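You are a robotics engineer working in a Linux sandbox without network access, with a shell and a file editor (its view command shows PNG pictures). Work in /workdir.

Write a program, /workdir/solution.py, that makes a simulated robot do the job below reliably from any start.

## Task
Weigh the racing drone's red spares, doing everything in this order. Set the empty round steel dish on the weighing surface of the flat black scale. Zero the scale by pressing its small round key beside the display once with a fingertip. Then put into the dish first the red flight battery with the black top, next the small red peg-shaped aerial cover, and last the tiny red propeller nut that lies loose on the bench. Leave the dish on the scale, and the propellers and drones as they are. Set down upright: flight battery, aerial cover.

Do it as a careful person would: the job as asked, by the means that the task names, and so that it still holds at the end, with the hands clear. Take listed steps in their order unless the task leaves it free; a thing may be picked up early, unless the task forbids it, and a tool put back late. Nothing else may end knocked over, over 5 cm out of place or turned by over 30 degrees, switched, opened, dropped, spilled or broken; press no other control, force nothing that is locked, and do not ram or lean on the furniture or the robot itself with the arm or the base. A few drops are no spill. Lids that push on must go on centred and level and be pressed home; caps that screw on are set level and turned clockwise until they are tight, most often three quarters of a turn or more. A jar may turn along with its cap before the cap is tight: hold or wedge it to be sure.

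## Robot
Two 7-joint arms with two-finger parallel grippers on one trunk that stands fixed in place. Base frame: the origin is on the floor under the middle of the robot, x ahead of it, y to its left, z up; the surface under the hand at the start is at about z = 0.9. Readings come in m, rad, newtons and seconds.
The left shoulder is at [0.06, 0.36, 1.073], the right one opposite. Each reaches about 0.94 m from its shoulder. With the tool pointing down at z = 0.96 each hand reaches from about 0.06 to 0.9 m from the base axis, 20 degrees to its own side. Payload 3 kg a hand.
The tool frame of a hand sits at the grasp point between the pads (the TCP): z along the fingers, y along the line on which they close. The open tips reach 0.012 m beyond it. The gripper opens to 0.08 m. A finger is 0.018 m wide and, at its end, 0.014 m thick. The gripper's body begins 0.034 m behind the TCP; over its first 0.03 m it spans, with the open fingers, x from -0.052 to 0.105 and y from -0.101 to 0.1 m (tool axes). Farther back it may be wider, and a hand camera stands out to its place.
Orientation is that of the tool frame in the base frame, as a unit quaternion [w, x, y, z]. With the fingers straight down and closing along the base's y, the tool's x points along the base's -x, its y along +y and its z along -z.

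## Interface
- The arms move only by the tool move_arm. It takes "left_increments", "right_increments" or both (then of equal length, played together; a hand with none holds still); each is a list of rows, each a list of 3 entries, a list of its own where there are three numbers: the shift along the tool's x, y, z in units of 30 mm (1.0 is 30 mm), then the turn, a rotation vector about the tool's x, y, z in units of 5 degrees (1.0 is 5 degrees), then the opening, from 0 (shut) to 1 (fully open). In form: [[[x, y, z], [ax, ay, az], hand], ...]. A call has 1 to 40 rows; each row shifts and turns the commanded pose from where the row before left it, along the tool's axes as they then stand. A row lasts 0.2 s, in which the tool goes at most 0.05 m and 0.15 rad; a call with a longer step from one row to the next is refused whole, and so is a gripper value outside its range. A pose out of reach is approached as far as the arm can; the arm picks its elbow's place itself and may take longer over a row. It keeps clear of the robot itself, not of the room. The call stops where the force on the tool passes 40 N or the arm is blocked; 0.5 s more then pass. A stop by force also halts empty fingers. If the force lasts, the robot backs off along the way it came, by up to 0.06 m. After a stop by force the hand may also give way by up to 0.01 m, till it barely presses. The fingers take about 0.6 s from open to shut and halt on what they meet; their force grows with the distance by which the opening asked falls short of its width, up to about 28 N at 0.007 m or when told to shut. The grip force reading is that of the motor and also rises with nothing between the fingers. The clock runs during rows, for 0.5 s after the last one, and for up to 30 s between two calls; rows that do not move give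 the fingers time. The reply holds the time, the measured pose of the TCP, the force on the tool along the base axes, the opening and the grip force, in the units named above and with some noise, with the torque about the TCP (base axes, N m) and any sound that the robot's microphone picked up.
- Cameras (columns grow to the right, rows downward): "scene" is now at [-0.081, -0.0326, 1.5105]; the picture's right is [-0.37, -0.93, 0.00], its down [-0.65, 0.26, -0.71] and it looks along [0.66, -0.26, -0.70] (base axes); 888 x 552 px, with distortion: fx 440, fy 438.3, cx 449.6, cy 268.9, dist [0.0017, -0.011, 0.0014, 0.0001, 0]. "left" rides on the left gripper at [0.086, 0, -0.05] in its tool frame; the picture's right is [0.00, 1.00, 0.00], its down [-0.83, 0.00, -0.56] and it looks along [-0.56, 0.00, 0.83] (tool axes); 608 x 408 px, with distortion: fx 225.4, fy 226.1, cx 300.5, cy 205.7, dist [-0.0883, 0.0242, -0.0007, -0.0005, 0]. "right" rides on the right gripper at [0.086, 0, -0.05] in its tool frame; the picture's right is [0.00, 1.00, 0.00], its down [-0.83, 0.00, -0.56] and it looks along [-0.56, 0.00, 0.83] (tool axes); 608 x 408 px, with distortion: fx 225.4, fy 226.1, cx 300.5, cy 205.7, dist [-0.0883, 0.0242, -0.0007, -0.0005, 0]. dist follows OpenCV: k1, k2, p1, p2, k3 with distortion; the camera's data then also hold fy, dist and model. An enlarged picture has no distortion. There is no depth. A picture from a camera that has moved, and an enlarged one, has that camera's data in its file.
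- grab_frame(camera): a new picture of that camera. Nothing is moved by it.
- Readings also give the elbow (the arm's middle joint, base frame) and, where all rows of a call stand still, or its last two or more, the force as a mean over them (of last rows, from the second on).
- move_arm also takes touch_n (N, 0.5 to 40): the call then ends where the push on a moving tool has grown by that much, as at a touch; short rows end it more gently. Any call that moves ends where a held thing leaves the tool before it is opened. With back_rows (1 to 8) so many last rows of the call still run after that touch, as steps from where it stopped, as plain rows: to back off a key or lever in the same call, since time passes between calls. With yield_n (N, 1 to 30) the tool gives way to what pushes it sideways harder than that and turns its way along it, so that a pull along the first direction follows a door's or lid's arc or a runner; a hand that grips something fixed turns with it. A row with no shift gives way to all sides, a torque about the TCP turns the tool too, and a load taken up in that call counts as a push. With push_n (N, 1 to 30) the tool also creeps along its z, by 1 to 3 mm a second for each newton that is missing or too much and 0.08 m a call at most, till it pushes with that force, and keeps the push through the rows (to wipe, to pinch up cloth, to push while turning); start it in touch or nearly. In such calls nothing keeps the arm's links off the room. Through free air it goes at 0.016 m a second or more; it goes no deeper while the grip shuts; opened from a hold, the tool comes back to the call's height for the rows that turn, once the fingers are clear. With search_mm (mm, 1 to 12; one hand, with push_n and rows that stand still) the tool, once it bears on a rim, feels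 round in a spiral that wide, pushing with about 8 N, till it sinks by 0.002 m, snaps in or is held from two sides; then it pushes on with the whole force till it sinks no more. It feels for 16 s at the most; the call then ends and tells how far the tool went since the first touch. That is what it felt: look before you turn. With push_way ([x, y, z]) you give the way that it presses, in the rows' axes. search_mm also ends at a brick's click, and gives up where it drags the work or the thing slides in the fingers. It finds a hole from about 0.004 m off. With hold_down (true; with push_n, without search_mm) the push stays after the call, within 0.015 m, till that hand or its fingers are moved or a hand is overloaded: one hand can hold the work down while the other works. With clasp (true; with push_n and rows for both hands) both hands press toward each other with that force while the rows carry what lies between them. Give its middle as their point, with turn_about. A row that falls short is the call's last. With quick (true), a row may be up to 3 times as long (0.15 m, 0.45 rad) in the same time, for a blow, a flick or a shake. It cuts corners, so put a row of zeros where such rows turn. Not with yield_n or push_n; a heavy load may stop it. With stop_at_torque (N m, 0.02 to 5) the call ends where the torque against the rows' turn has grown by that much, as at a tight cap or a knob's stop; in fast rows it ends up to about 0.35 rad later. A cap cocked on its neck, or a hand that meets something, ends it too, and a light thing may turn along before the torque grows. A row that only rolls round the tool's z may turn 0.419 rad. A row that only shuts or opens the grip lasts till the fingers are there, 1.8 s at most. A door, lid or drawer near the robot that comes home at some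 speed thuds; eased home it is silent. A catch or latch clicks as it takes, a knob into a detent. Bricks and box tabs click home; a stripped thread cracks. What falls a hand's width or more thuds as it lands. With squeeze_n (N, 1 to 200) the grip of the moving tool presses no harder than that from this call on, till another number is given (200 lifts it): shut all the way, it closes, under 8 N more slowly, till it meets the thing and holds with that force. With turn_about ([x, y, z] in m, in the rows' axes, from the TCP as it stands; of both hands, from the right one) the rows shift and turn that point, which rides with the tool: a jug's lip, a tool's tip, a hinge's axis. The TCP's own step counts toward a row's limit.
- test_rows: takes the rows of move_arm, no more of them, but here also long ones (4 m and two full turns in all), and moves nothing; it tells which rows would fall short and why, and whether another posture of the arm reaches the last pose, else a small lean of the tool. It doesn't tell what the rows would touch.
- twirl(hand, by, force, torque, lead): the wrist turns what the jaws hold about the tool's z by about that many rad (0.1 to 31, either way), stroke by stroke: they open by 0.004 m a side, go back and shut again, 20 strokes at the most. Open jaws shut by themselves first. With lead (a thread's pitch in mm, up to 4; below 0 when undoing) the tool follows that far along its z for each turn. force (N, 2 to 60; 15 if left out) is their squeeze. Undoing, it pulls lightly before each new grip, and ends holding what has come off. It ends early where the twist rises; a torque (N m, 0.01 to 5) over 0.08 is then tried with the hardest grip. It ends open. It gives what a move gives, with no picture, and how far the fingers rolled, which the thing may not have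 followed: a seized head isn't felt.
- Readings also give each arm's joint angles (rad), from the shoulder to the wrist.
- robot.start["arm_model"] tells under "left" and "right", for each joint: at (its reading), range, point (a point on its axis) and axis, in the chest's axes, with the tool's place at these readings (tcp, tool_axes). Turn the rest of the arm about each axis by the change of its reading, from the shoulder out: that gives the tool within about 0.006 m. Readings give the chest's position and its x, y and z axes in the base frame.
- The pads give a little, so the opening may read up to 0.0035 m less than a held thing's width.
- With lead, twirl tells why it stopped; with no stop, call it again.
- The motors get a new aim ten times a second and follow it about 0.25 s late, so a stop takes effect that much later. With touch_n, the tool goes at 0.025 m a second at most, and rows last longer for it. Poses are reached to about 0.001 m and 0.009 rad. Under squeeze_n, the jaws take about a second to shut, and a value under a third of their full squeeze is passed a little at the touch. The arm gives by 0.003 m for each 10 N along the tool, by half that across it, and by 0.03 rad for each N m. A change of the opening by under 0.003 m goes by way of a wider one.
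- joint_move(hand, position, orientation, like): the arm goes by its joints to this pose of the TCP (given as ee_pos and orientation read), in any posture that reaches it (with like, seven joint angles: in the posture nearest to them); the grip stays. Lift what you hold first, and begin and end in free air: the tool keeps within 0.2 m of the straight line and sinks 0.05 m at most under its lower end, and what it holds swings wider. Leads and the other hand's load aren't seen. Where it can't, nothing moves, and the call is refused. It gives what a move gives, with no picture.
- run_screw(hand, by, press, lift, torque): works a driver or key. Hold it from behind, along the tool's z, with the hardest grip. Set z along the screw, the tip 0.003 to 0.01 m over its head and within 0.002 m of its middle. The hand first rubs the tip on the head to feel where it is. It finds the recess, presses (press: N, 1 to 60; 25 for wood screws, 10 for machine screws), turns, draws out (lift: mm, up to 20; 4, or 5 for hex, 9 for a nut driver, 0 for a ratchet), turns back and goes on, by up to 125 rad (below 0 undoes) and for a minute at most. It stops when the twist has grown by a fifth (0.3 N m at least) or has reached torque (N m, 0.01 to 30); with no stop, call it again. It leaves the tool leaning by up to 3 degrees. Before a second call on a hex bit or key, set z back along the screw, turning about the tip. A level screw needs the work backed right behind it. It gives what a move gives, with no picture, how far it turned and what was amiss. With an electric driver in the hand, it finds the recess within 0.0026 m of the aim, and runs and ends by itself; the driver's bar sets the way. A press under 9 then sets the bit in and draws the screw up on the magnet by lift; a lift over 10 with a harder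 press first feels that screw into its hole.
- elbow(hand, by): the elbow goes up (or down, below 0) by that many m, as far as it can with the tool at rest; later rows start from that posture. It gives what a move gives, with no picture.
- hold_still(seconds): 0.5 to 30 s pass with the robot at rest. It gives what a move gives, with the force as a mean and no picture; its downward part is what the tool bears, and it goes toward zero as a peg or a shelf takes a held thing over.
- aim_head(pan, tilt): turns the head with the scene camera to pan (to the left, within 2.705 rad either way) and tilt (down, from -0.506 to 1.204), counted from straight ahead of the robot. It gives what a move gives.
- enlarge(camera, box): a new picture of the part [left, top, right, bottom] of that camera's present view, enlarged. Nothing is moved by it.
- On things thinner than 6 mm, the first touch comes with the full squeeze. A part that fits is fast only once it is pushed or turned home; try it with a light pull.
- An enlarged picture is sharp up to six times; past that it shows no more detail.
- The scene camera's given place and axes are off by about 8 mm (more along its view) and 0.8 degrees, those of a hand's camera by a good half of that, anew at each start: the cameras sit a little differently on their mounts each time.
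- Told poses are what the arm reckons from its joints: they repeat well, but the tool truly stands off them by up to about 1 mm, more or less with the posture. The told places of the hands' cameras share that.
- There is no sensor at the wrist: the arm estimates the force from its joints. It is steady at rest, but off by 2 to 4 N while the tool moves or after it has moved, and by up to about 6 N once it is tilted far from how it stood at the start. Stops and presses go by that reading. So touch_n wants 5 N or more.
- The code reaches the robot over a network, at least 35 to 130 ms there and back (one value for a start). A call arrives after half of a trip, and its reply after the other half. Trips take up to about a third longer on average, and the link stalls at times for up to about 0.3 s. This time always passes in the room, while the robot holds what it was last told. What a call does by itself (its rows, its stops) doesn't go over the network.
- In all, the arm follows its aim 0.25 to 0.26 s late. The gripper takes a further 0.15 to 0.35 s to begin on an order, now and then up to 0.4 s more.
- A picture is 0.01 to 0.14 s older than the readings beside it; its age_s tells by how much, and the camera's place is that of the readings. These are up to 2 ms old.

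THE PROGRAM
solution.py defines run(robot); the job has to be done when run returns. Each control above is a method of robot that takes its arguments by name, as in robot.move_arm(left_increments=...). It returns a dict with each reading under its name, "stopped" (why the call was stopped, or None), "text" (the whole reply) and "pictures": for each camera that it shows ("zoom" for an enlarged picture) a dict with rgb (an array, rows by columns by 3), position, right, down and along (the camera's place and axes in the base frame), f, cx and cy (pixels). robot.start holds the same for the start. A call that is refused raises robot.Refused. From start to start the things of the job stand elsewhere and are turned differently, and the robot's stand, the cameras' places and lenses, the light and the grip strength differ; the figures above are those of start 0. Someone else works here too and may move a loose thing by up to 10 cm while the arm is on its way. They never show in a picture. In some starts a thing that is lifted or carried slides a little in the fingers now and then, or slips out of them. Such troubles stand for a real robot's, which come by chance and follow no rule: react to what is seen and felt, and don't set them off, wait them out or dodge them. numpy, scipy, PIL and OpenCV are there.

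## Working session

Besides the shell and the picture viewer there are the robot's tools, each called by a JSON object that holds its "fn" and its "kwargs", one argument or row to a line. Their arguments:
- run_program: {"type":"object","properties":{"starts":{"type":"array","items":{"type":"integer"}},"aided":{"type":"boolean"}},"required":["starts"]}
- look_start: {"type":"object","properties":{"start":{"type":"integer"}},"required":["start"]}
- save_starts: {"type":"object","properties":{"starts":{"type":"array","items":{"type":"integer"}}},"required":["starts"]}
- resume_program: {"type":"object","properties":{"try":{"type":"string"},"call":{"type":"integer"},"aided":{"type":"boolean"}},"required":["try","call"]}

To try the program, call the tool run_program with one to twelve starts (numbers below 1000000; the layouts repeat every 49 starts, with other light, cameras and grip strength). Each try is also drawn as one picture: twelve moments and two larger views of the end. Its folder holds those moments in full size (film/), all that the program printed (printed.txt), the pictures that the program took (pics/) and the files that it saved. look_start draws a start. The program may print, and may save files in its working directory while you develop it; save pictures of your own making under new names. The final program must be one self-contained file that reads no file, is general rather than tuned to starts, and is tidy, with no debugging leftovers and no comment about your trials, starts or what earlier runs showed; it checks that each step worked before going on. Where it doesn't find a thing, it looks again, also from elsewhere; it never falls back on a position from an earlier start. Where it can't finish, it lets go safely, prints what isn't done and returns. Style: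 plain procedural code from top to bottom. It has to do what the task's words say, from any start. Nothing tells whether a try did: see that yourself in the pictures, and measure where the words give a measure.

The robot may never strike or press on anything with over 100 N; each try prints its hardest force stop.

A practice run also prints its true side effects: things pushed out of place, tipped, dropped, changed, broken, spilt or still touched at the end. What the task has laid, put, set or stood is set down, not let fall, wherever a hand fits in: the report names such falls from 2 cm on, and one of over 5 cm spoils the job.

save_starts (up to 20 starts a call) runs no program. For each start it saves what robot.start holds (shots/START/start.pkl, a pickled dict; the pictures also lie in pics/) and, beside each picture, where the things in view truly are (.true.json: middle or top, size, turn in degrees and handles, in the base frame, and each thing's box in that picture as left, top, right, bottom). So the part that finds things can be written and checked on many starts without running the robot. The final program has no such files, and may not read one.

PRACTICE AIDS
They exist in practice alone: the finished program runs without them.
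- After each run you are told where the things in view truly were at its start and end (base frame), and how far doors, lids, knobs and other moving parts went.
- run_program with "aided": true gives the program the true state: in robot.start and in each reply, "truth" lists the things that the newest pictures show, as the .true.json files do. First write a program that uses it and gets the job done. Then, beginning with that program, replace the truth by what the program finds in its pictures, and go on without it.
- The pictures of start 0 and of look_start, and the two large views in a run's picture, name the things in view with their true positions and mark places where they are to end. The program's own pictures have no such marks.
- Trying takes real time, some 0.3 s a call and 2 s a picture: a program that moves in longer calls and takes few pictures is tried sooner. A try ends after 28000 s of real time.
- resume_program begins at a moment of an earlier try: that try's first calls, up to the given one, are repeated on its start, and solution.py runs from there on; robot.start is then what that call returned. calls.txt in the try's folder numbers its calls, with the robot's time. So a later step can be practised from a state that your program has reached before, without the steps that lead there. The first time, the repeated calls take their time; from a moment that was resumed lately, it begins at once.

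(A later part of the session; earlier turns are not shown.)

```bash
cd /workdir && cat src/c_plan.py
```

```text
# ---------------------------------------------------------------- the shape of the arms

def beads(start, end, radius, count):
    return [(*point, radius) for point in np.linspace(start, end, count)]


# The right arm's links (length, offset, twist) and joint ranges; the left arm is its mirror image.
LINKS = [(0, 0, 0), (0, 0, -90), (0, 0.316, 90), (0.0825, 0, 90), (-0.0825, 0.384, -90), (0, 0, 90), (0.088, 0, 90)]
RANGES = np.array([[-2.8, -1.67, -2.8, 0.15, -2.8, -0.52, -3.6], [2.8, 1.67, 2.8, 2.9, 2.8, 3.0, 2.03]])

# Spheres (x, y, z, radius) that fill the links, by the number of the link's frame; 7 is the tool's.
BULK = {
    1: beads((0, -0.08, 0), (0, -0.19, 0), 0.062, 4),
    2: beads((0, 0, -0.1), (0, 0, -0.06), 0.06, 2) + beads((0.0825, 0.02, 0), (0.0825, 0.06, 0), 0.058, 2)
    + [(0.04, 0.03, -0.035, 0.06)],
    3: beads((0, 0, 0.02), (0, 0, 0.06), 0.058, 2) + beads((-0.0825, 0.06, 0), (-0.0825, 0.1, 0), 0.058, 2)
    + [(-0.04, 0.035, 0.03, 0.06)],
    4: beads((0, 0, -0.25), (0, 0, -0.2), 0.057, 3) + beads((0, 0.025, -0.16), (0, 0.06, -0.1), 0.048, 3)
    + beads((0, 0.08, -0.07), (0, 0.08, 0), 0.048, 3) + [(0, 0.04, 0, 0.052)],
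    5: [(0, 0, -0.005, 0.052), (0.045, 0, 0, 0.05)] + beads((0.088, 0.035, 0), (0.088, -0.02, 0), 0.047, 3),
    6: [(0, 0, 0.07, 0.047), (0.035, 0.035, 0.08, 0.028), (0.05, 0.05, 0.083, 0.022)],
    7: beads((0, -0.085, -0.052), (0, 0.085, -0.052), 0.021, 12) + beads((0, -0.08, -0.085), (0, 0.08, -0.085), 0.025, 8)
    + [(0.093, 0, -0.066, 0.022)] + beads((0.04, 0, -0.091), (0.07, 0, -0.079), 0.008, 3)
    + [(-0.047, y, z, 0.006) for y in (-0.012, 0.012) for z in (-0.053, -0.08)],
}
FINGER = np.array([(x, y, z) for x in (-0.008, 0.008) for z, inner, outer in (
    (0.011, 0.001, 0.014), (-0.004, 0.001, 0.016), (-0.012, 0.001, 0.024), (-0.021, 0.008, 0.033), (-0.03, 0.008, 0.04))
    for y in (inner, (inner + outer) / 2, outer)])
COMFORT = np.array([0.025] * 6 + [0.014, 0.006])    # room wanted by the links, the hand and the fingers
HAND_CAMERA = np.array([0.086, 0.0, -0.05])


def shoulder(hand):
    return np.array([0.06, 0.36 * SIDE[hand], 1.073])


def frames(hand, joints):
    """Position and axes of each link, and last of the tool, at these joint angles."""
    mirror = np.diag([1.0, -SIDE[hand], 1.0])
    angles = np.degrees(joints) * [1, 1, 1, -1, 1, -1, 1] + [0, 0, 0, 0, 0, 180, 45]
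    position, axes, chain = shoulder(hand), mirror, []
    for k, (length, offset, twist) in enumerate(LINKS):
        position = position + length * axes[..., 0]
        axes = axes @ turn('XZ', twist, angles[..., k])
        position = position + offset * axes[..., 2]
        chain.append((position, axes))
    return chain + [(position + 0.207 * axes[..., 2], axes @ spin(135) @ mirror)]


def posture(hand, position, axes, swivel):
    """Joint angles for a stance (a tool pose, and the elbow's swing inward in degrees), and if it has any."""
    def angle(start, end, about):
        return np.arctan2(dot(np.cross(start, end), about), dot(start, end))

    mirror = np.array([1.0, -SIDE[hand], 1.0])
    along, closing = axes[..., 2] * mirror, axes[..., 1] * mirror * mirror[1]
    upper, lower = np.hypot(0.316, 0.0825), np.hypot(0.384, 0.0825)
    flange = (position - shoulder(hand)) * mirror - 0.207 * along
    aside = unit(np.cross(flange, along))
    swivel = np.radians(swivel)[..., None]
    roll = 0 * swivel
    for k in range(14):     # bisect for where the wrist sits around the tool's axis
        knuckle = np.cos(roll) * np.cross(along, aside) + np.sin(roll) * aside
        wrist = flange - 0.088 * knuckle
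        span, out = norm(wrist)[..., None], unit(wrist)
        inward = unit(np.cross(UP, out))
        bulge = np.cos(swivel) * np.cross(out, inward) + np.sin(swivel) * inward
        rise, fall = (np.arccos(np.clip((a * a + span * span - b * b) / (2 * a * span), -1, 1)) + np.arcsin(0.0825 / a)
                      for a, b in ((upper, lower), (lower, upper)))
        forearm = np.cos(fall) * out - np.sin(fall) * bulge
        miss = dot(forearm, np.cross(knuckle, along))
        roll = roll + np.sign(miss) * 0.7 / 2 ** k
    arm = np.cos(rise) * out + np.sin(rise) * bulge
    elbow_axis, wrist_axis = np.cross(bulge, out), unit(np.cross(forearm, along))
    joints = np.concatenate([
        np.arctan2(arm[..., 1:2], arm[..., :1]), np.arccos(arm[..., 2:]),
        angle(unit(np.cross(UP, arm)), elbow_axis, arm), rise + fall,
        angle(elbow_axis, wrist_axis, forearm), angle(forearm, along, wrist_axis),
        (angle(wrist_axis, closing, along) + 3.927) % (2 * np.pi) - 3.927], -1)
    back = joints[..., :3] * [1, -1, 1] - np.pi * np.sign(joints[..., :3]) * [1, 0, 1]
    joints[..., :3] = np.where(abs(joints[..., 2:3]) > 2.4, back, joints[..., :3])
    return joints, ((abs(miss) < 1e-3) & (dot(forearm, knuckle) > 0.15) & (span < upper + lower - 0.0005)
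                    & (joints > RANGES[0]) & (joints < RANGES[1])).all(-1)


def stance_at(hand, joints):
    chain = frames(hand, joints)
    elbow, wrist = (link[0] - shoulder(hand) for link in chain[3:5])
    leftward = unit(np.cross(UP, wrist))
    swivel = np.arctan2(dot(elbow, leftward), dot(elbow, np.cross(unit(wrist), leftward)))[..., 0]
    return (*chain[-1], -SIDE[hand] * np.degrees(swivel))


def stretched(joints):
    return joints[..., 3] < 1.25


def raised(hand, stance, height):
    """A stance that much higher: straight up, or where the arm is stretched, about the shoulder and a little back."""
    position, axes, swivel = stance
    height = np.asarray(height)[..., None]
    if not stretched(posture(hand, *stance)[0]):
        return position + UP * height, axes, swivel
    arm = position - shoulder(hand)
    lift = Rotation.from_rotvec(unit(np.cross(arm, UP)) * height / norm(arm[:2])).as_matrix()
    return shoulder(hand) + lift @ arm * (1 - 0.12 * height.clip(-0.15, 0.15)), lift @ axes, swivel


# ---------------------------------------------------------------- choosing grasps and places

def room(points, without=None):
    """Distance from points to the bench, the clutter and all things but one."""
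    cells = np.moveaxis((points - CORNER) / CELL, -1, 0)
    free = ndimage.map_coordinates(state['room'], cells, order=1, mode='nearest')
    free = np.minimum(np.hypot(free, CELL * (cells[2] - CELLS[2]).clip(0)), points[..., 2] - BENCH)
    for name in things.keys() - {without}:
        near = abs(points - middle(name)).max(-1) < RADIUS[name] + 0.11
        free[near] = np.minimum(free[near], distance_to(name, points[near]) - 0.004 * (name == 'battery'))
    return free


def placed(position, axes, points):
    return position[..., None, :] + points @ np.swapaxes(axes, -1, -2)


def clearances(hand, joints, gap, without, floor):
    """The room around each part of the arm, last the fingers, whose tips may come down to the floor."""
    chain, parts = frames(hand, joints), []
    for link, spheres in BULK.items():
        spheres = np.array(spheres)
        parts.append((room(placed(*chain[link], spheres[:, :3]), without) - spheres[:, 3]).min(-1))
    fingers = FINGER + [0, gap / 2, 0]
    points = placed(*chain[7], np.r_[fingers, fingers * [1, -1, 1]])
    points[..., 2] = np.maximum(points[..., 2], floor + 0.007)
    return np.stack(parts + [room(points, without).min(-1) - 0.001], -1)


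def ease(hand, joints, gap, without=None, floor=BENCH, wanted=COMFORT):
    """A mark for the arm's clearance in each posture: -0.5 is touching, 1 is as wanted, spare room adds a little."""
    shares = clearances(hand, joints, gap, without, floor) / wanted
    return np.interp(shares.min(-1), (-9, 0, 0.5, 1), (-18, -0.5, 0.5, 1)) + 0.04 * ramp(shares[..., :7].min(-1), 1, 3)


def strain(joints):
    """A cost for postures with the wrist rolled nearly to its stop, or the elbow nearly straight."""
    return 0.2 * ramp(abs(joints[..., 6] - RANGES[:, 6].mean()), 2.3, 2.8) + 0.3 * ramp(joints[..., 3], 0.72, 0.54)


def hull(name):
    """Points around a thing, in its own frame."""
    ring = RADIUS[name] * spin(np.arange(0, 360, 15))[..., 0]
    return np.vstack([0.35 * ring, 0.7 * ring] + [ring + UP * HEIGHT[name] * level for level in (0, 0.5, 1)])


def upright(name):
    return things[name][1][2, 2] > 0.9


OPENING = {'dish': 0.03, 'battery': 0.054, 'cover': 0.038, 'nut': 0.026}
GRIPPED = {'dish': (0.0015, 0.012), 'battery': (0.029, 0.044), 'cover': (0.011, 0.034), 'nut': (0.003, 0.014)}
# A load is carried as high over things as the fingers reach down along it, so that it cannot drag if it slides.
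HOVER = {'dish': 0.026, 'battery': 0.016, 'cover': 0.014, 'nut': 0.014}


def grasp_stances(name, choices):
    """Stances for grasps given as (yaw, lean, bank, swivel, height of the grip, way short of the axis)."""
    position, axes = things[name]
    yaw, lean, bank, swivel, height, short = choices.T
    height = height - 0.0035 * ramp(short, 0.0045, 0.0065)      # fingers that barely reach must grip lower
    if name == 'battery' or not upright(name):
        column, step = (0, 90) if upright(name) else (2, 180)
        skew = (yaw - np.degrees(np.arctan2(axes[1, column], axes[0, column])) + step / 2) % step - step / 2
        square = (name == 'battery') | (abs(skew) < 30)
        yaw, height = yaw - skew * square, np.where(square, height, HEIGHT[name] / 2)
    points = position + height[:, None] * axes[:, 2]
    if name == 'dish':
        side = np.where(bank > 0, 1, -1)
        points = points - 0.069 * side[:, None] * spin(yaw)[..., 1]
        bank = 17 * side
    tool = tool_axes(yaw, lean, bank)
    points = points + short[:, None] * spin(yaw)[..., 0]
    tips = abs(tool[:, 2]) @ [0.009, OPENING[name] / 2 + 0.012, 0.012]
    points[:, 2] = np.maximum(points[:, 2], ground(name, middle(name))[2] + tips + 0.001)
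    return points, tool, swivel


def plan_grasps(hand, name):
    """The best ways for a hand to grasp a thing, no two alike: a list of (merit, stance)."""
    lean, bank, height, short = {
        'dish': ((-15, 25), 1, (0.03, 0.034), (0, 0)),
        'battery': ((-20, 45), 0, (0.069, 0.071), (-0.007, 0.007)),
        'cover': ((-20, 64), 12, (0.02, 0.026), (0, 0.0065)),
        'nut': ((-26, 26), 0, (0, 0), (-0.022, 0.022))}[name]
    if not upright(name):
        lean, bank, height, short = (-60, 60), 0, (0.66 * HEIGHT[name], 0.72 * HEIGHT[name]), (-0.004, 0.004)
    low, high = np.array([(-200, 200), lean, (-bank, bank), (-30, 100), height, short]).T
    plain, wanted = np.array([0, 0, 0, 0, height[0], 0]), COMFORT.clip(0.012 * (name == 'battery' and upright(name)))
    choices = rng.uniform(low, high, (12000, 6))
    choices[:600] = np.where(rng.random((600, 6)) < [0, 0.4, 0.9 * (name != 'dish'), 1, 0.5, 1], plain, choices[:600])
    for shrink in (0.06, 0.05, 0.04, 0.03, 0.02, 0.015, 0.01, 0):
        position, axes, swivel = grasp_stances(name, choices)
        joints, reached = posture(hand, position, axes, swivel)
        can_rise = abs(joints[:, 6] - RANGES[:, 6].mean()) < 2.65      # a stretched arm rolls its wrist as it rises
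        usable = np.flatnonzero(reached & np.where(stretched(joints), can_rise, swivel == 0))[:2500]
        choices, position, axes, joints = choices[usable], position[usable], axes[usable], joints[usable]
        if not len(usable):
            return []
        eye = position + apply(axes, HAND_CAMERA) + UP * 0.05
        sight = room(np.linspace(eye, middle(name) + UP * 0.015, 14, axis=1), name).min(1)
        merit = (ease(hand, joints, OPENING[name], name, ground(name, middle(name))[2], wanted)
                 - abs(choices - plain) @ [0, 0.004 if upright(name) else 0.001, 0.01, 0.001, 12, 0.3 / wanted[7]]
                 - 0.2 * ramp(sight, 0.012, 0) - 0.1 * stretched(joints) - strain(joints)
                 - (name == 'nut') * (choices[:, 1] / 21) ** 2
                 - 0.3 * (not upright(name)) * (abs(axes[..., 1] @ things[name][1][:, 2]) > 0.1)
                 - 0.1 * (name == 'battery') * abs(axes[..., 1] @ things[name][1][:, 1]))
        order = np.argsort(-merit)
        kinds = np.c_[np.arctan2(axes[:, 1, 1], axes[:, 0, 1]) // 0.5, np.round(choices[:, 1] / 10)]
        best = order[np.sort(np.unique(kinds[order], axis=0, return_index=True)[1])][:50]
        grasps = [(merit[k], (position[k], axes[k], choices[k, 3])) for k in best]
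        parents = np.repeat(choices[np.r_[order[:15], best[:15]]], 30, 0)
        noise = rng.normal(size=parents.shape) * (high - low) * shrink * [0.5, 1, 4, 1, 4, 4]
        noise[parents[:, 3] == 0, 3] = 0
        choices = np.r_[choices[best], np.clip(parents + noise, low, high)]
    return grasps


def held_as(name, stance):
    """A thing's pose in the frame of the tool."""
    position, axes = things[name]
    return (position - stance[0]) @ stance[1], stance[1].T @ axes


def plan_place(hand, name, held, grasp, goals):
    """The best of the goals (positions, axes, costs) for a thing held since that grasp: merit and stance.

    The line on which the fingers close keeps its slope.
    """
    level = abs(goals[1][:, 2] @ held[1][1] - grasp[1][2, 1]) < 0.2
    spots, turned, costs = (part[level] if level.any() else part for part in goals)
    axes = turned @ held[1].T
    position = spots - apply(axes, held[0])
    joints, reached = posture(hand, position, axes, np.zeros(len(axes)))
    usable = np.flatnonzero(reached & ~stretched(joints))
    if not len(usable):
        return -9, None
    merit = ease(hand, joints[usable], OPENING[name] - 0.004, name, ground(name, spots[0])[2]) - costs[usable]
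    roll = abs(joints[usable, 6] - posture(hand, *grasp)[0][6])
    merit -= strain(joints[usable]) + 0.04 * roll + 0.03 * roll ** 2
    best = usable[merit.argmax()]
    return merit.max(), (position[best], axes[best], 0.0)


def plan_transfer(name, grasps, goals):
    """Of grasps (merit, hand, stance), the one that best allows one of the goals: merit, hand, stance."""
    best, best_rank = (-9, None, None), -99
    for merit, hand, stance in grasps[:60]:
        if 1.3 * merit + 0.3 < best_rank + 0.03:
            break
        place = plan_place(hand, name, held_as(name, stance), stance, goals)[0]
        rank = min(merit, place) + 0.3 * (merit + place)
        if rank > best_rank and place > -9:
            best, best_rank = (min(merit, place), hand, stance), rank
    return best


def plan_touch(name, points, stroke=0, leans=(0,)):
    """The roomiest way to put shut fingertips on one of a thing's points and make a stroke: merit, hand, stance."""
    which, yaws, leans = lattice(range(len(points)), range(-180, 180, 5), leans).T
    axes, options = tool_axes(yaws, leans), []
    position = np.array(points)[which] - 0.012 * axes[..., 2] + 0.009 * np.sign(leans)[:, None] * axes[..., 0]
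    for hand in SIDE:
        (above, start, end), reached = zip(*(posture(hand, position + shift, axes, 0 * yaws)
                                             for shift in (UP * 0.03, 0, stroke)))
        merit = (np.minimum(ease(hand, start, 0.0, name), ease(hand, end, 0.0, name)) - strain(start)
                 + ease(hand, above, 0.0, name, BENCH, 1.7 * COMFORT) - 9 * ~np.all(reached, 0)
                 - 0.1 * (hand == 'left') - 0.1 * (which > 0) - 0.004 * abs(leans))
        options.append((merit.max(), hand, (position[merit.argmax()], axes[merit.argmax()], 0.0)))
    return max(options, key=lambda option: option[0])


def standing(spots, costs, step):
    """Goals for a thing upright on each of the spots, turned every way."""
    yaws = np.arange(0, 360, step)
    return np.repeat(spots, len(yaws), 0), spin(np.tile(yaws, len(spots))), np.repeat(costs, len(yaws))


def on_scale(name):
    return standing(point_of('scale', PAN)[None], [0.0], 5)


def in_dish(name):
    """Goals on a ring in the dish, well apart from what is there, and so that nothing is carried over the battery."""
    floor, outward = point_of('dish', UP * DISH_FLOOR[1]), spin(np.arange(0, 360, 15))[..., 0]
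    spots = floor + {'battery': 0.031, 'cover': 0.036, 'nut': 0.038}[name] * outward
    costs, side = np.zeros(len(spots)), (name != 'battery') * unit(things[name][0] - floor)
    for other in things.keys() - {'scale', 'dish', name}:
        costs += 3 * ramp(distance_to(other, spots + UP * 0.002) - RADIUS[name], 0.012, 0)
        side -= 0.7 * unit(things[other][0] - floor)
    costs += 0.3 * (1 - outward @ unit(side))
    return standing(spots[costs < 1], costs[costs < 1], 10)


def open_spots(name):
    """The widest stretches of bare bench near a thing, and their costs."""
    spots = bench_cells()[::3, ::3].reshape(-1, 3)
    width = ndimage.distance_transform_edt(state['bare'] & (state['heights'] == 0), CELL)[::3, ::3].ravel()
    for other in things.keys() - {name}:
        width = np.minimum(width, distance_to(other, spots + UP * 0.005) - 0.01)
    costs = (ramp(width, 0.07, 0.02) + 0.5 * norm(spots - middle(name))
             + 3 * (norm(spots - shoulder('right')) - 0.6).clip(0))
    chosen = []
    while len(chosen) < 28:
        apart = [norm(spots - spots[k]) > 0.05 for k in chosen]
        chosen.append(np.where(np.all(apart, 0), costs, 99).argmin())
    return spots[chosen], costs[chosen] - costs.min()


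def room_to_raise(name, spots, axes):
    """How easily a hand could lean in from the top end of a thing that lies so, as it must to stand it up."""
    yaws, best = np.degrees(np.arctan2(axes[:, 1, 2], axes[:, 0, 2])), -1
    for hand, (about, lean) in itertools.product(SIDE, ((0, 50), (180, -22))):
        joints, reached = posture(hand, spots + UP * 0.016, tool_axes(yaws + about, lean), 0 * yaws)
        best = np.maximum(best, ease(hand, joints, OPENING[name], name) - strain(joints) - 9 * ~reached)
    return best


def on_bench(name):
    """Goals on the open bench. A lying thing is stood up there, or else laid so that this gets easier.

    The hand has no room to turn the cover all the way, but from a tilt it settles on its wide flange.
    """
    spots, turned, costs = standing(*open_spots(name), 15)
    if upright(name):
        return spots, turned, costs
    axes, goals = things[name][1], []
    lying = np.degrees(np.arccos(axes[2, 2]))
    tilts = [(18, 0), (24, 0.1), (30, 0.3)] if name == 'cover' else [(0, 0)]
    for tilt, cost in tilts + [(lying, 1.2 + 0.2 * state['regrasped'].count(name))]:
        tilted = Rotation.from_rotvec(unit(np.cross(axes[:, 2], UP)) * (lying - tilt), degrees=True).as_matrix() @ axes
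        foot = tilted[:, 2] * [-1, -1, 0] * HEIGHT[name] / 2 + UP * RADIUS[name] * np.sin(np.radians(tilt))
        if tilt == lying:
            cost = cost - 0.5 * room_to_raise(name, spots, turned @ tilted)
        goals.append((spots + turned @ foot, turned @ tilted, costs + cost))
    return [np.concatenate(part) for part in zip(*goals)]
```

```bash
cd /workdir && cat src/d_move.py
```

```text
# ---------------------------------------------------------------- moving

def command(control, **arguments):
    """Call a control that gives readings, and keep them; gives why it stopped early, if it did."""
    state['readings'] = getattr(state['robot'], control)(**arguments)
    stopped = state['readings']['stopped'] or ''
    if 'left the tool' in stopped:
        state['readings'] = state['robot'].hold_still(seconds=1.0)      # till the empty fingers have shut
    state['bumps'] += 'passed its limit' in stopped
    return stopped


def reading(hand, what):
    return np.array(state['readings'][f'{hand}_{what}'])


def stance_of(hand):
    axes = Rotation.from_quat(np.roll(reading(hand, 'orientation'), -1)).as_matrix()
    return reading(hand, 'ee_pos'), axes, arms[hand]['swivel']


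def arrived(hand, stance):
    return norm(stance_of(hand)[0] - stance[0]) < 0.004


def gripping(hand, name):
    least, most = GRIPPED[name]
    return least < reading(hand, 'finger_gap') < most


def still_held(hand):
    """Note where the load is now, if there is one, and tell if the fingers still have it."""
    if arms[hand]['load']:
        name, (position, axes) = arms[hand]['load']
        tool, tool_turn, _ = stance_of(hand)
        things[name] = (tool + tool_turn @ position, tool_turn @ axes)
        if not gripping(hand, name):
            print(f'The {name} slipped from the fingers.')
            arms[hand]['load'] = None
            set_gap(hand, float(reading(hand, 'finger_gap')) + 0.008)       # in case they still pinch a tip of it
    return arms[hand]['load'] is not None


def send_rows(hand, rows, **options):
    """Play rows of (shift in m, turn in rad), both in the tool's axes."""
    rows = [[(shift / 0.03).tolist(), (np.degrees(twist) / 5).tolist(), arms[hand]['gap'] / 0.08]
            for shift, twist in rows]
    for first in range(0, len(rows), 40):
        stopped = command('move_arm', **{f'{hand}_increments': rows[first:first + 40]}, **options)
        if stopped:
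            return stopped
    return None


def follow(hand, poses, step=0.025, **options):
    """Move the tool through poses in straight lines, by at most step a row."""
    rows, (position, axes, _) = [], stance_of(hand)
    for target, target_axes in poses:
        twist = Rotation.from_matrix(axes.T @ target_axes).as_rotvec()
        count = int(max(norm(target - position) / step, norm(twist) / 0.12)) + 1
        for _ in range(count):
            rows.append(((target - position) @ axes / count, twist / count))
            axes = axes @ Rotation.from_rotvec(twist / count).as_matrix()
        position = target
    return send_rows(hand, rows, **options)


def set_gap(hand, gap, **options):
    arms[hand]['gap'] = gap
    send_rows(hand, [(np.zeros(3), np.zeros(3))] * 2, **options)


def swing(hand, postures):
    """Go through postures joint by joint, which keeps the elbow where it was planned; stop if it is not there."""
    for joints in np.clip(postures, *RANGES):
        position, axes, arms[hand]['swivel'] = stance_at(hand, joints)
        like = joints - arms[hand]['drift']
        try:
            stopped = command('joint_move', hand=hand, position=position.tolist(), like=like.tolist(),
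                              orientation=np.roll(Rotation.from_matrix(axes).as_quat(), 1).tolist())
            arms[hand]['drift'] = np.clip(reading(hand, 'joint angles') - like, -0.2, 0.2)
        except state['robot'].Refused:
            stopped = follow(hand, [(position, axes)], 0.015)
        swivel = stance_at(hand, reading(hand, 'joint angles'))[2]
        if stopped or abs(swivel - arms[hand]['swivel']) > 25:
            arms[hand].update(swivel=swivel, drift=0.0)
            return stopped or 'the elbow strayed'
    return None


def untwist(hand):
    """Where the arm has wound itself up so that a joint move would swing wide, unwind it high over the bench."""
    stance = stance_of(hand)
    halfway = (posture(hand, *stance)[0] + reading(hand, 'joint angles')) / 2
    if norm(frames(hand, halfway)[-1][0] - stance[0]) > 0.015:
        high = raised(hand, stance, max(1.28 - stance[0][2], 0))
        follow(hand, [high[:2]])
        swing(hand, [posture(hand, *high)[0]])


def shift_to(hand, stance, step=0.02, **options):
    """A short move to a stance, with nothing in the way."""
    joints, reached = posture(hand, *stance)
    here = stance_of(hand)
    arms[hand]['swivel'] = stance[2]
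    if reached and stretched(joints) and (norm(stance[0] - here[0]) > 0.06 or abs(stance[2]) > 20):
        start, known = posture(hand, *here)
        start = start if known else reading(hand, 'joint angles')
        return swing(hand, np.linspace(start, joints, int(norm(stance[0] - here[0]) / (2.5 * step)) + 2)[1:])
    return follow(hand, [stance[:2]], step, **options)


def between(corners, step):
    """Postures along the lines that join these ones, no joint turning by more than step at a time."""
    return np.vstack([corners[0]] + [np.linspace(start, end, int(abs(end - start).max() / step) + 2)[1:]
                                     for start, end in zip(corners, corners[1:])])


def load_room(hand, joints):
    """The room around the load in each posture, as a share of what is wanted."""
    name, held = arms[hand]['load']
    points = placed(*frames(hand, joints)[-1], placed(*held, hull(name)))
    return room(points - UP * (HOVER[name] - 0.014), name).min(-1) / 0.014


def level_ways(hand, start, end):
    """Ways (cost, postures) straight from one stance to another on which a load is not tilted more than it must be.

    The tool turns about the vertical, evenly or else late.
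    """
    change, along = end[1] @ start[1].T, np.linspace(0, 1, 40)
    yaw, ways = Rotation.from_matrix(change).as_euler('ZXY', degrees=True)[0], []
    tilt = Rotation.from_matrix(spin(-yaw) @ change).as_rotvec()
    for whole, lateness in itertools.product((yaw, yaw - 360 * np.sign(yaw)), (1, 2, 4)):
        share = along ** lateness
        axes = spin(whole * share) @ Rotation.from_rotvec(share[:, None] * tilt).as_matrix() @ start[1]
        joints, reached = posture(hand, np.linspace(start[0], end[0], 40), axes, start[2] + share * (end[2] - start[2]))
        steps = abs(np.diff(joints, axis=0)).max(1)
        if reached[1:-1].all() and steps.max() < 0.5 and len(ways) < 2:
            knots = np.flatnonzero(np.diff(np.r_[0, steps.clip(0.02).cumsum()] // 0.1))
            ways.append((0.01 * lateness, joints[np.unique(np.r_[0, knots, 39])]))
    return ways


def joint_ways(hand, start, end):
    """Ways (cost, postures) by the joints from one stance to another; a stretched arm may draw back on the way."""
    first, last = posture(hand, *start)[0], posture(hand, *end)[0]
    ways = [(0, [first, last])]
    for (position, axes, swivel), joints in ((start, first), (end, last)):
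        back, reached = posture(hand, position - 0.1 * unit((position - shoulder(hand)) * [1, 1, 0]), axes, swivel)
        if reached and stretched(joints):
            ways.append((0.02, [first, back, last]))
    return ways


def route(hand, goal):
    """The postures of the lowest clear way from above where the tool is to above a stance.

    The arm's links need no more room than they have at either end.
    """
    ends, gap = (stance_of(hand), goal), float(reading(hand, 'finger_gap'))
    name = arms[hand]['load'] and arms[hand]['load'][0]
    lowest, wanted, options = min(end[0][2] for end in ends), COMFORT.copy(), []
    for end in ends:
        wanted[:4] = clearances(hand, posture(hand, *end)[0], gap, name, BENCH)[:4].clip(0.006, wanted[:4])
    for level in np.arange(lowest, 1.36, 0.012):
        above = [raised(hand, end, max(level - end[0][2], 0)) for end in ends]
        ways = level_ways(hand, *above) if name else []
        for cost, corners in ways + [(cost + 0.25 * bool(ways), corners) for cost, corners in joint_ways(hand, *above)]:
            path = between(corners, 0.05)
            share = ease(hand, path, gap, name, BENCH, wanted).min()
            if name:
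                share = min(share, load_room(hand, path).min())
            options.append((share - 1.5 * level - cost, corners))
        merit, corners = max(options, key=lambda option: option[0])
        if merit > 0.99 - 1.5 * level:
            break
    return skim(hand, between(corners, 0.15), lowest, wanted) if name else between(corners, 0.3)


def skim(hand, knots, lowest, wanted):
    """Let a way down till the load just clears what is under it, so that it has little way to fall."""
    gap, name = float(reading(hand, 'finger_gap')), arms[hand]['load'][0]
    drops, floors = np.arange(0, 0.3, 0.003), np.full(len(knots), lowest)
    for k in range(len(knots) - 1):
        for joints in np.linspace(knots[k], knots[k + 1], 6):
            stance = stance_at(hand, joints)
            column, reached = posture(hand, *raised(hand, stance, -drops))
            share = ease(hand, column, gap, name, BENCH, wanted)
            clear = (reached >= reached[0]) & (share >= min(share[0], 0.8)) & (load_room(hand, column) > 1)
            floors[k:k + 2] = floors[k:k + 2].clip(stance[0][2] - (drops * clear.cumprod()).max())
    stances = [stance_at(hand, joints) for joints in knots]
    return np.array([posture(hand, *raised(hand, stance, min(floor - stance[0][2], 0)))[0]
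                     for stance, floor in zip(stances, floors)])


def glide(hand, poses):
    """Go through poses in rows. These let the elbow sag, so it is raised now and then where the tool leans far."""
    arms[hand]['swivel'] = 0.0
    halts = sorted([k for k, (_, axes) in enumerate(poses) if k and axes[2, 2] > -0.85][::-3])
    for start, end in zip([0] + halts, halts + [len(poses)]):
        if start and abs(stance_at(hand, reading(hand, 'joint angles'))[2]) > 15:
            command('elbow', hand=hand, by=0.2)
        if follow(hand, poses[start:end], 0.018 if arms[hand]['load'] else 0.035):
            break


def pass_along(hand, path, goal):
    """Go through postures and on to a stance: by the joints as long as the elbow's place matters, then in rows."""
    stances = [stance_at(hand, joints) for joints in path]
    tight = [stretched(joints) or abs(stance[2]) > 10 for joints, stance in zip(path, stances)]
    count = len(np.trim_zeros(tight, 'b'))
    if count and (shift_to(hand, stances[0]) or swing(hand, path[1:count])):
        return
    if count == len(path):
        shift_to(hand, goal)
    else:
        glide(hand, [stance[:2] for stance in stances[count:] + [goal]])


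def travel(hand, goal):
    """Take a hand, and what it holds, over everything in its way to a stance. Tells if both got there."""
    loaded, bumps = arms[hand]['load'] is not None, state['bumps']
    for _ in range(3):
        if stretched(posture(hand, *goal)[0]) and not loaded:
            untwist(hand)
        pass_along(hand, route(hand, goal), goal)
        if (loaded and not still_held(hand)) or state['bumps'] > bumps:
            return False
        if arrived(hand, goal):
            return True
    return False


def park(hand):
    if not arms[hand]['parked']:
        travel(hand, (np.array([0.42, 0.45 * SIDE[hand], 1.33]), tool_axes(-50 * SIDE[hand]), 0.0))
        arms[hand]['parked'] = True


def engage(hand):
    """One hand works at a time; the other one waits high at its side."""
    park('left' if hand == 'right' else 'right')
    arms[hand]['parked'] = False


# ---------------------------------------------------------------- looking

def snap(camera, box=None):
    if camera in SIDE:
        command('hold_still', seconds=0.5)
    if box:
        picture = state['robot'].enlarge(camera=camera, box=box)['pictures']['zoom']
    else:
        picture = state['robot'].grab_frame(camera=camera)['pictures'][camera]
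    view = make_view(camera, picture)
    if camera in SIDE:
        mask_fingers(view, *stance_of(camera)[:2], reading(camera, 'finger_gap'))
    if gains:
        classify(view)
    return view


def snap_head(point):
    """An enlarged picture from the head around a point."""
    size = np.array(state['head']['seen'].shape[::-1])
    corner = np.clip(project(state['head'], point) - size / 4.4, 0, size - size / 2.2 - 1)
    return snap('scene', np.r_[corner, corner + size / 2.2].astype(int).tolist())


# Where each hand stops to look on its flight over the bench.
LOOKOUTS = {
    'left': [(x, y, 1.24) for x, y in ((0.33, 0.3), (0.37, 0.2), (0.47, 0.25), (0.5, 0.13),
                                       (0.6, 0.17), (0.66, 0.08), (0.75, 0.1))],
    'right': [(x, y, 1.19) for x, y in ((0.32, -0.32), (0.34, -0.24), (0.42, -0.28), (0.47, -0.2), (0.57, -0.24),
                                        (0.6, -0.13), (0.68, -0.14), (0.72, -0.05), (0.78, -0.1))],
}
# The least score of a fit on the bench, and on the scale, against which dark things stand out less.
FOUND = {'scale': (0.5, 0.5), 'dish': (0.48, 0.48), 'battery': (0.58, 0.54), 'cover': (0.6, 0.55), 'nut': (0.45, 0.45)}


def survey():
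    """Fly both hands over the bench, calibrate the cameras, map the clutter and find the things."""
    command('aim_head', pan=-0.1, tilt=0.75)
    for hand in SIDE:
        position, axes, _ = stance_of(hand)
        follow(hand, [(position * [1, 1, 0] + UP * 1.28, axes),
                      (np.array([0.42, 0.45 * SIDE[hand], 1.33]), tool_axes(0))], 0.04)
        arms[hand]['gap'] = 0.004
    state['head'] = snap('scene')
    overviews, views = [state['head'], snap_head(np.array([0.55, -0.08, BENCH]))], []
    for hand, lookouts in LOOKOUTS.items():
        for k, lookout in enumerate(lookouts):
            axes = tool_axes((30 - 216 * k / (len(lookouts) - 1)) * SIDE[hand], 15 if k % 2 else 30)
            for aside in (-0.02, 0.02):
                follow(hand, [(lookout + aside * axes[:, 1], axes)], 0.04)
                views.append(snap(hand))
        follow(hand, [(np.array([0.42, 0.45 * SIDE[hand], 1.33]), tool_axes(-50 * SIDE[hand]))], 0.04)
    calibrate(overviews + views)
    for camera in mounts:
        gains[camera] = white_balance([view for view in overviews + views if view['camera'] == camera])
    for view in overviews + views:
        classify(view)
    map_heights(views)
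    for name in HEIGHT:
        if not accept(name, locate(name, overviews + views[::2], np.array([0.62, 0.0, BENCH]), 0.45)):
            if not accept(name, locate(name, views[1::2], np.array([0.62, 0.0, BENCH]), 0.55), 0.8):
                raise RuntimeError(f'the {name} is nowhere to be seen')
    map_clutter()


def accept(name, fit, strictness=1.0):
    """Take a fit as the thing's pose if it is good enough."""
    good = fit[0] > 0 and fit[0] > strictness * FOUND[name][int(ground(name, fit[1])[2] > BENCH)]
    if good:
        things[name] = fit[1:]
    return good


def look_over(point, yaw, height=0.19):
    """A view down on a point from a free hand, with the tool turned as near to that yaw as it can be."""
    yaws, leans, backs, rises = lattice(range(-180, 180, 20), (15, 35), (0, 0.06, 0.12), (0, 0.05, 0.1, 0.16)).T
    axes, options = tool_axes(yaws, leans), []
    for hand in SIDE:
        eye = point - backs[:, None] * unit((point - shoulder(hand)) * [1, 1, 0]) + UP * (height + rises[:, None])
        position = eye - apply(axes, HAND_CAMERA) - 0.05 * spin(yaws)[..., 0]
        joints, reached = posture(hand, position, axes, 0 * yaws)
        merit = (3 * ease(hand, joints, 0.04) + 0.5 * np.cos(np.radians(yaws - yaw)) - 4 * backs - 4 * rises
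                 + 20 * (room(position) - 0.06).clip(max=0) - 0.5 * arms[hand]['parked']
                 - 0.5 * stretched(joints) - 3 * strain(joints) - 9 * ~reached)
        options.append((merit.max(), hand, (position[merit.argmax()], axes[merit.argmax()], 0.0)))
    _, hand, stance = max(options, key=lambda option: option[0])
    engage(hand)
    travel(hand, stance)
    return snap(hand)


def views_around(point, height=0.19):
    """Views down on a point from three sides, and one from the head."""
    return [look_over(point, yaw if point[1] < 0.15 else -yaw, height) for yaw in (170, 90, 10)] + [snap_head(point)]


def search(name):
    """Find a thing that may have moved: first around where it was, then all over the bench."""
    last = ground(name, middle(name))
    around = [np.array([x, y, BENCH]) for x in (0.4, 0.6, 0.8) for y in (-0.25, -0.05, 0.15)]
    for point in [last] + sorted(around, key=lambda spot: norm(spot - last)):
        if accept(name, locate(name, [mask_load(name, view) for view in views_around(point)], point, 0.18)):
            return
    raise RuntimeError(f'the {name} is nowhere to be seen')
```

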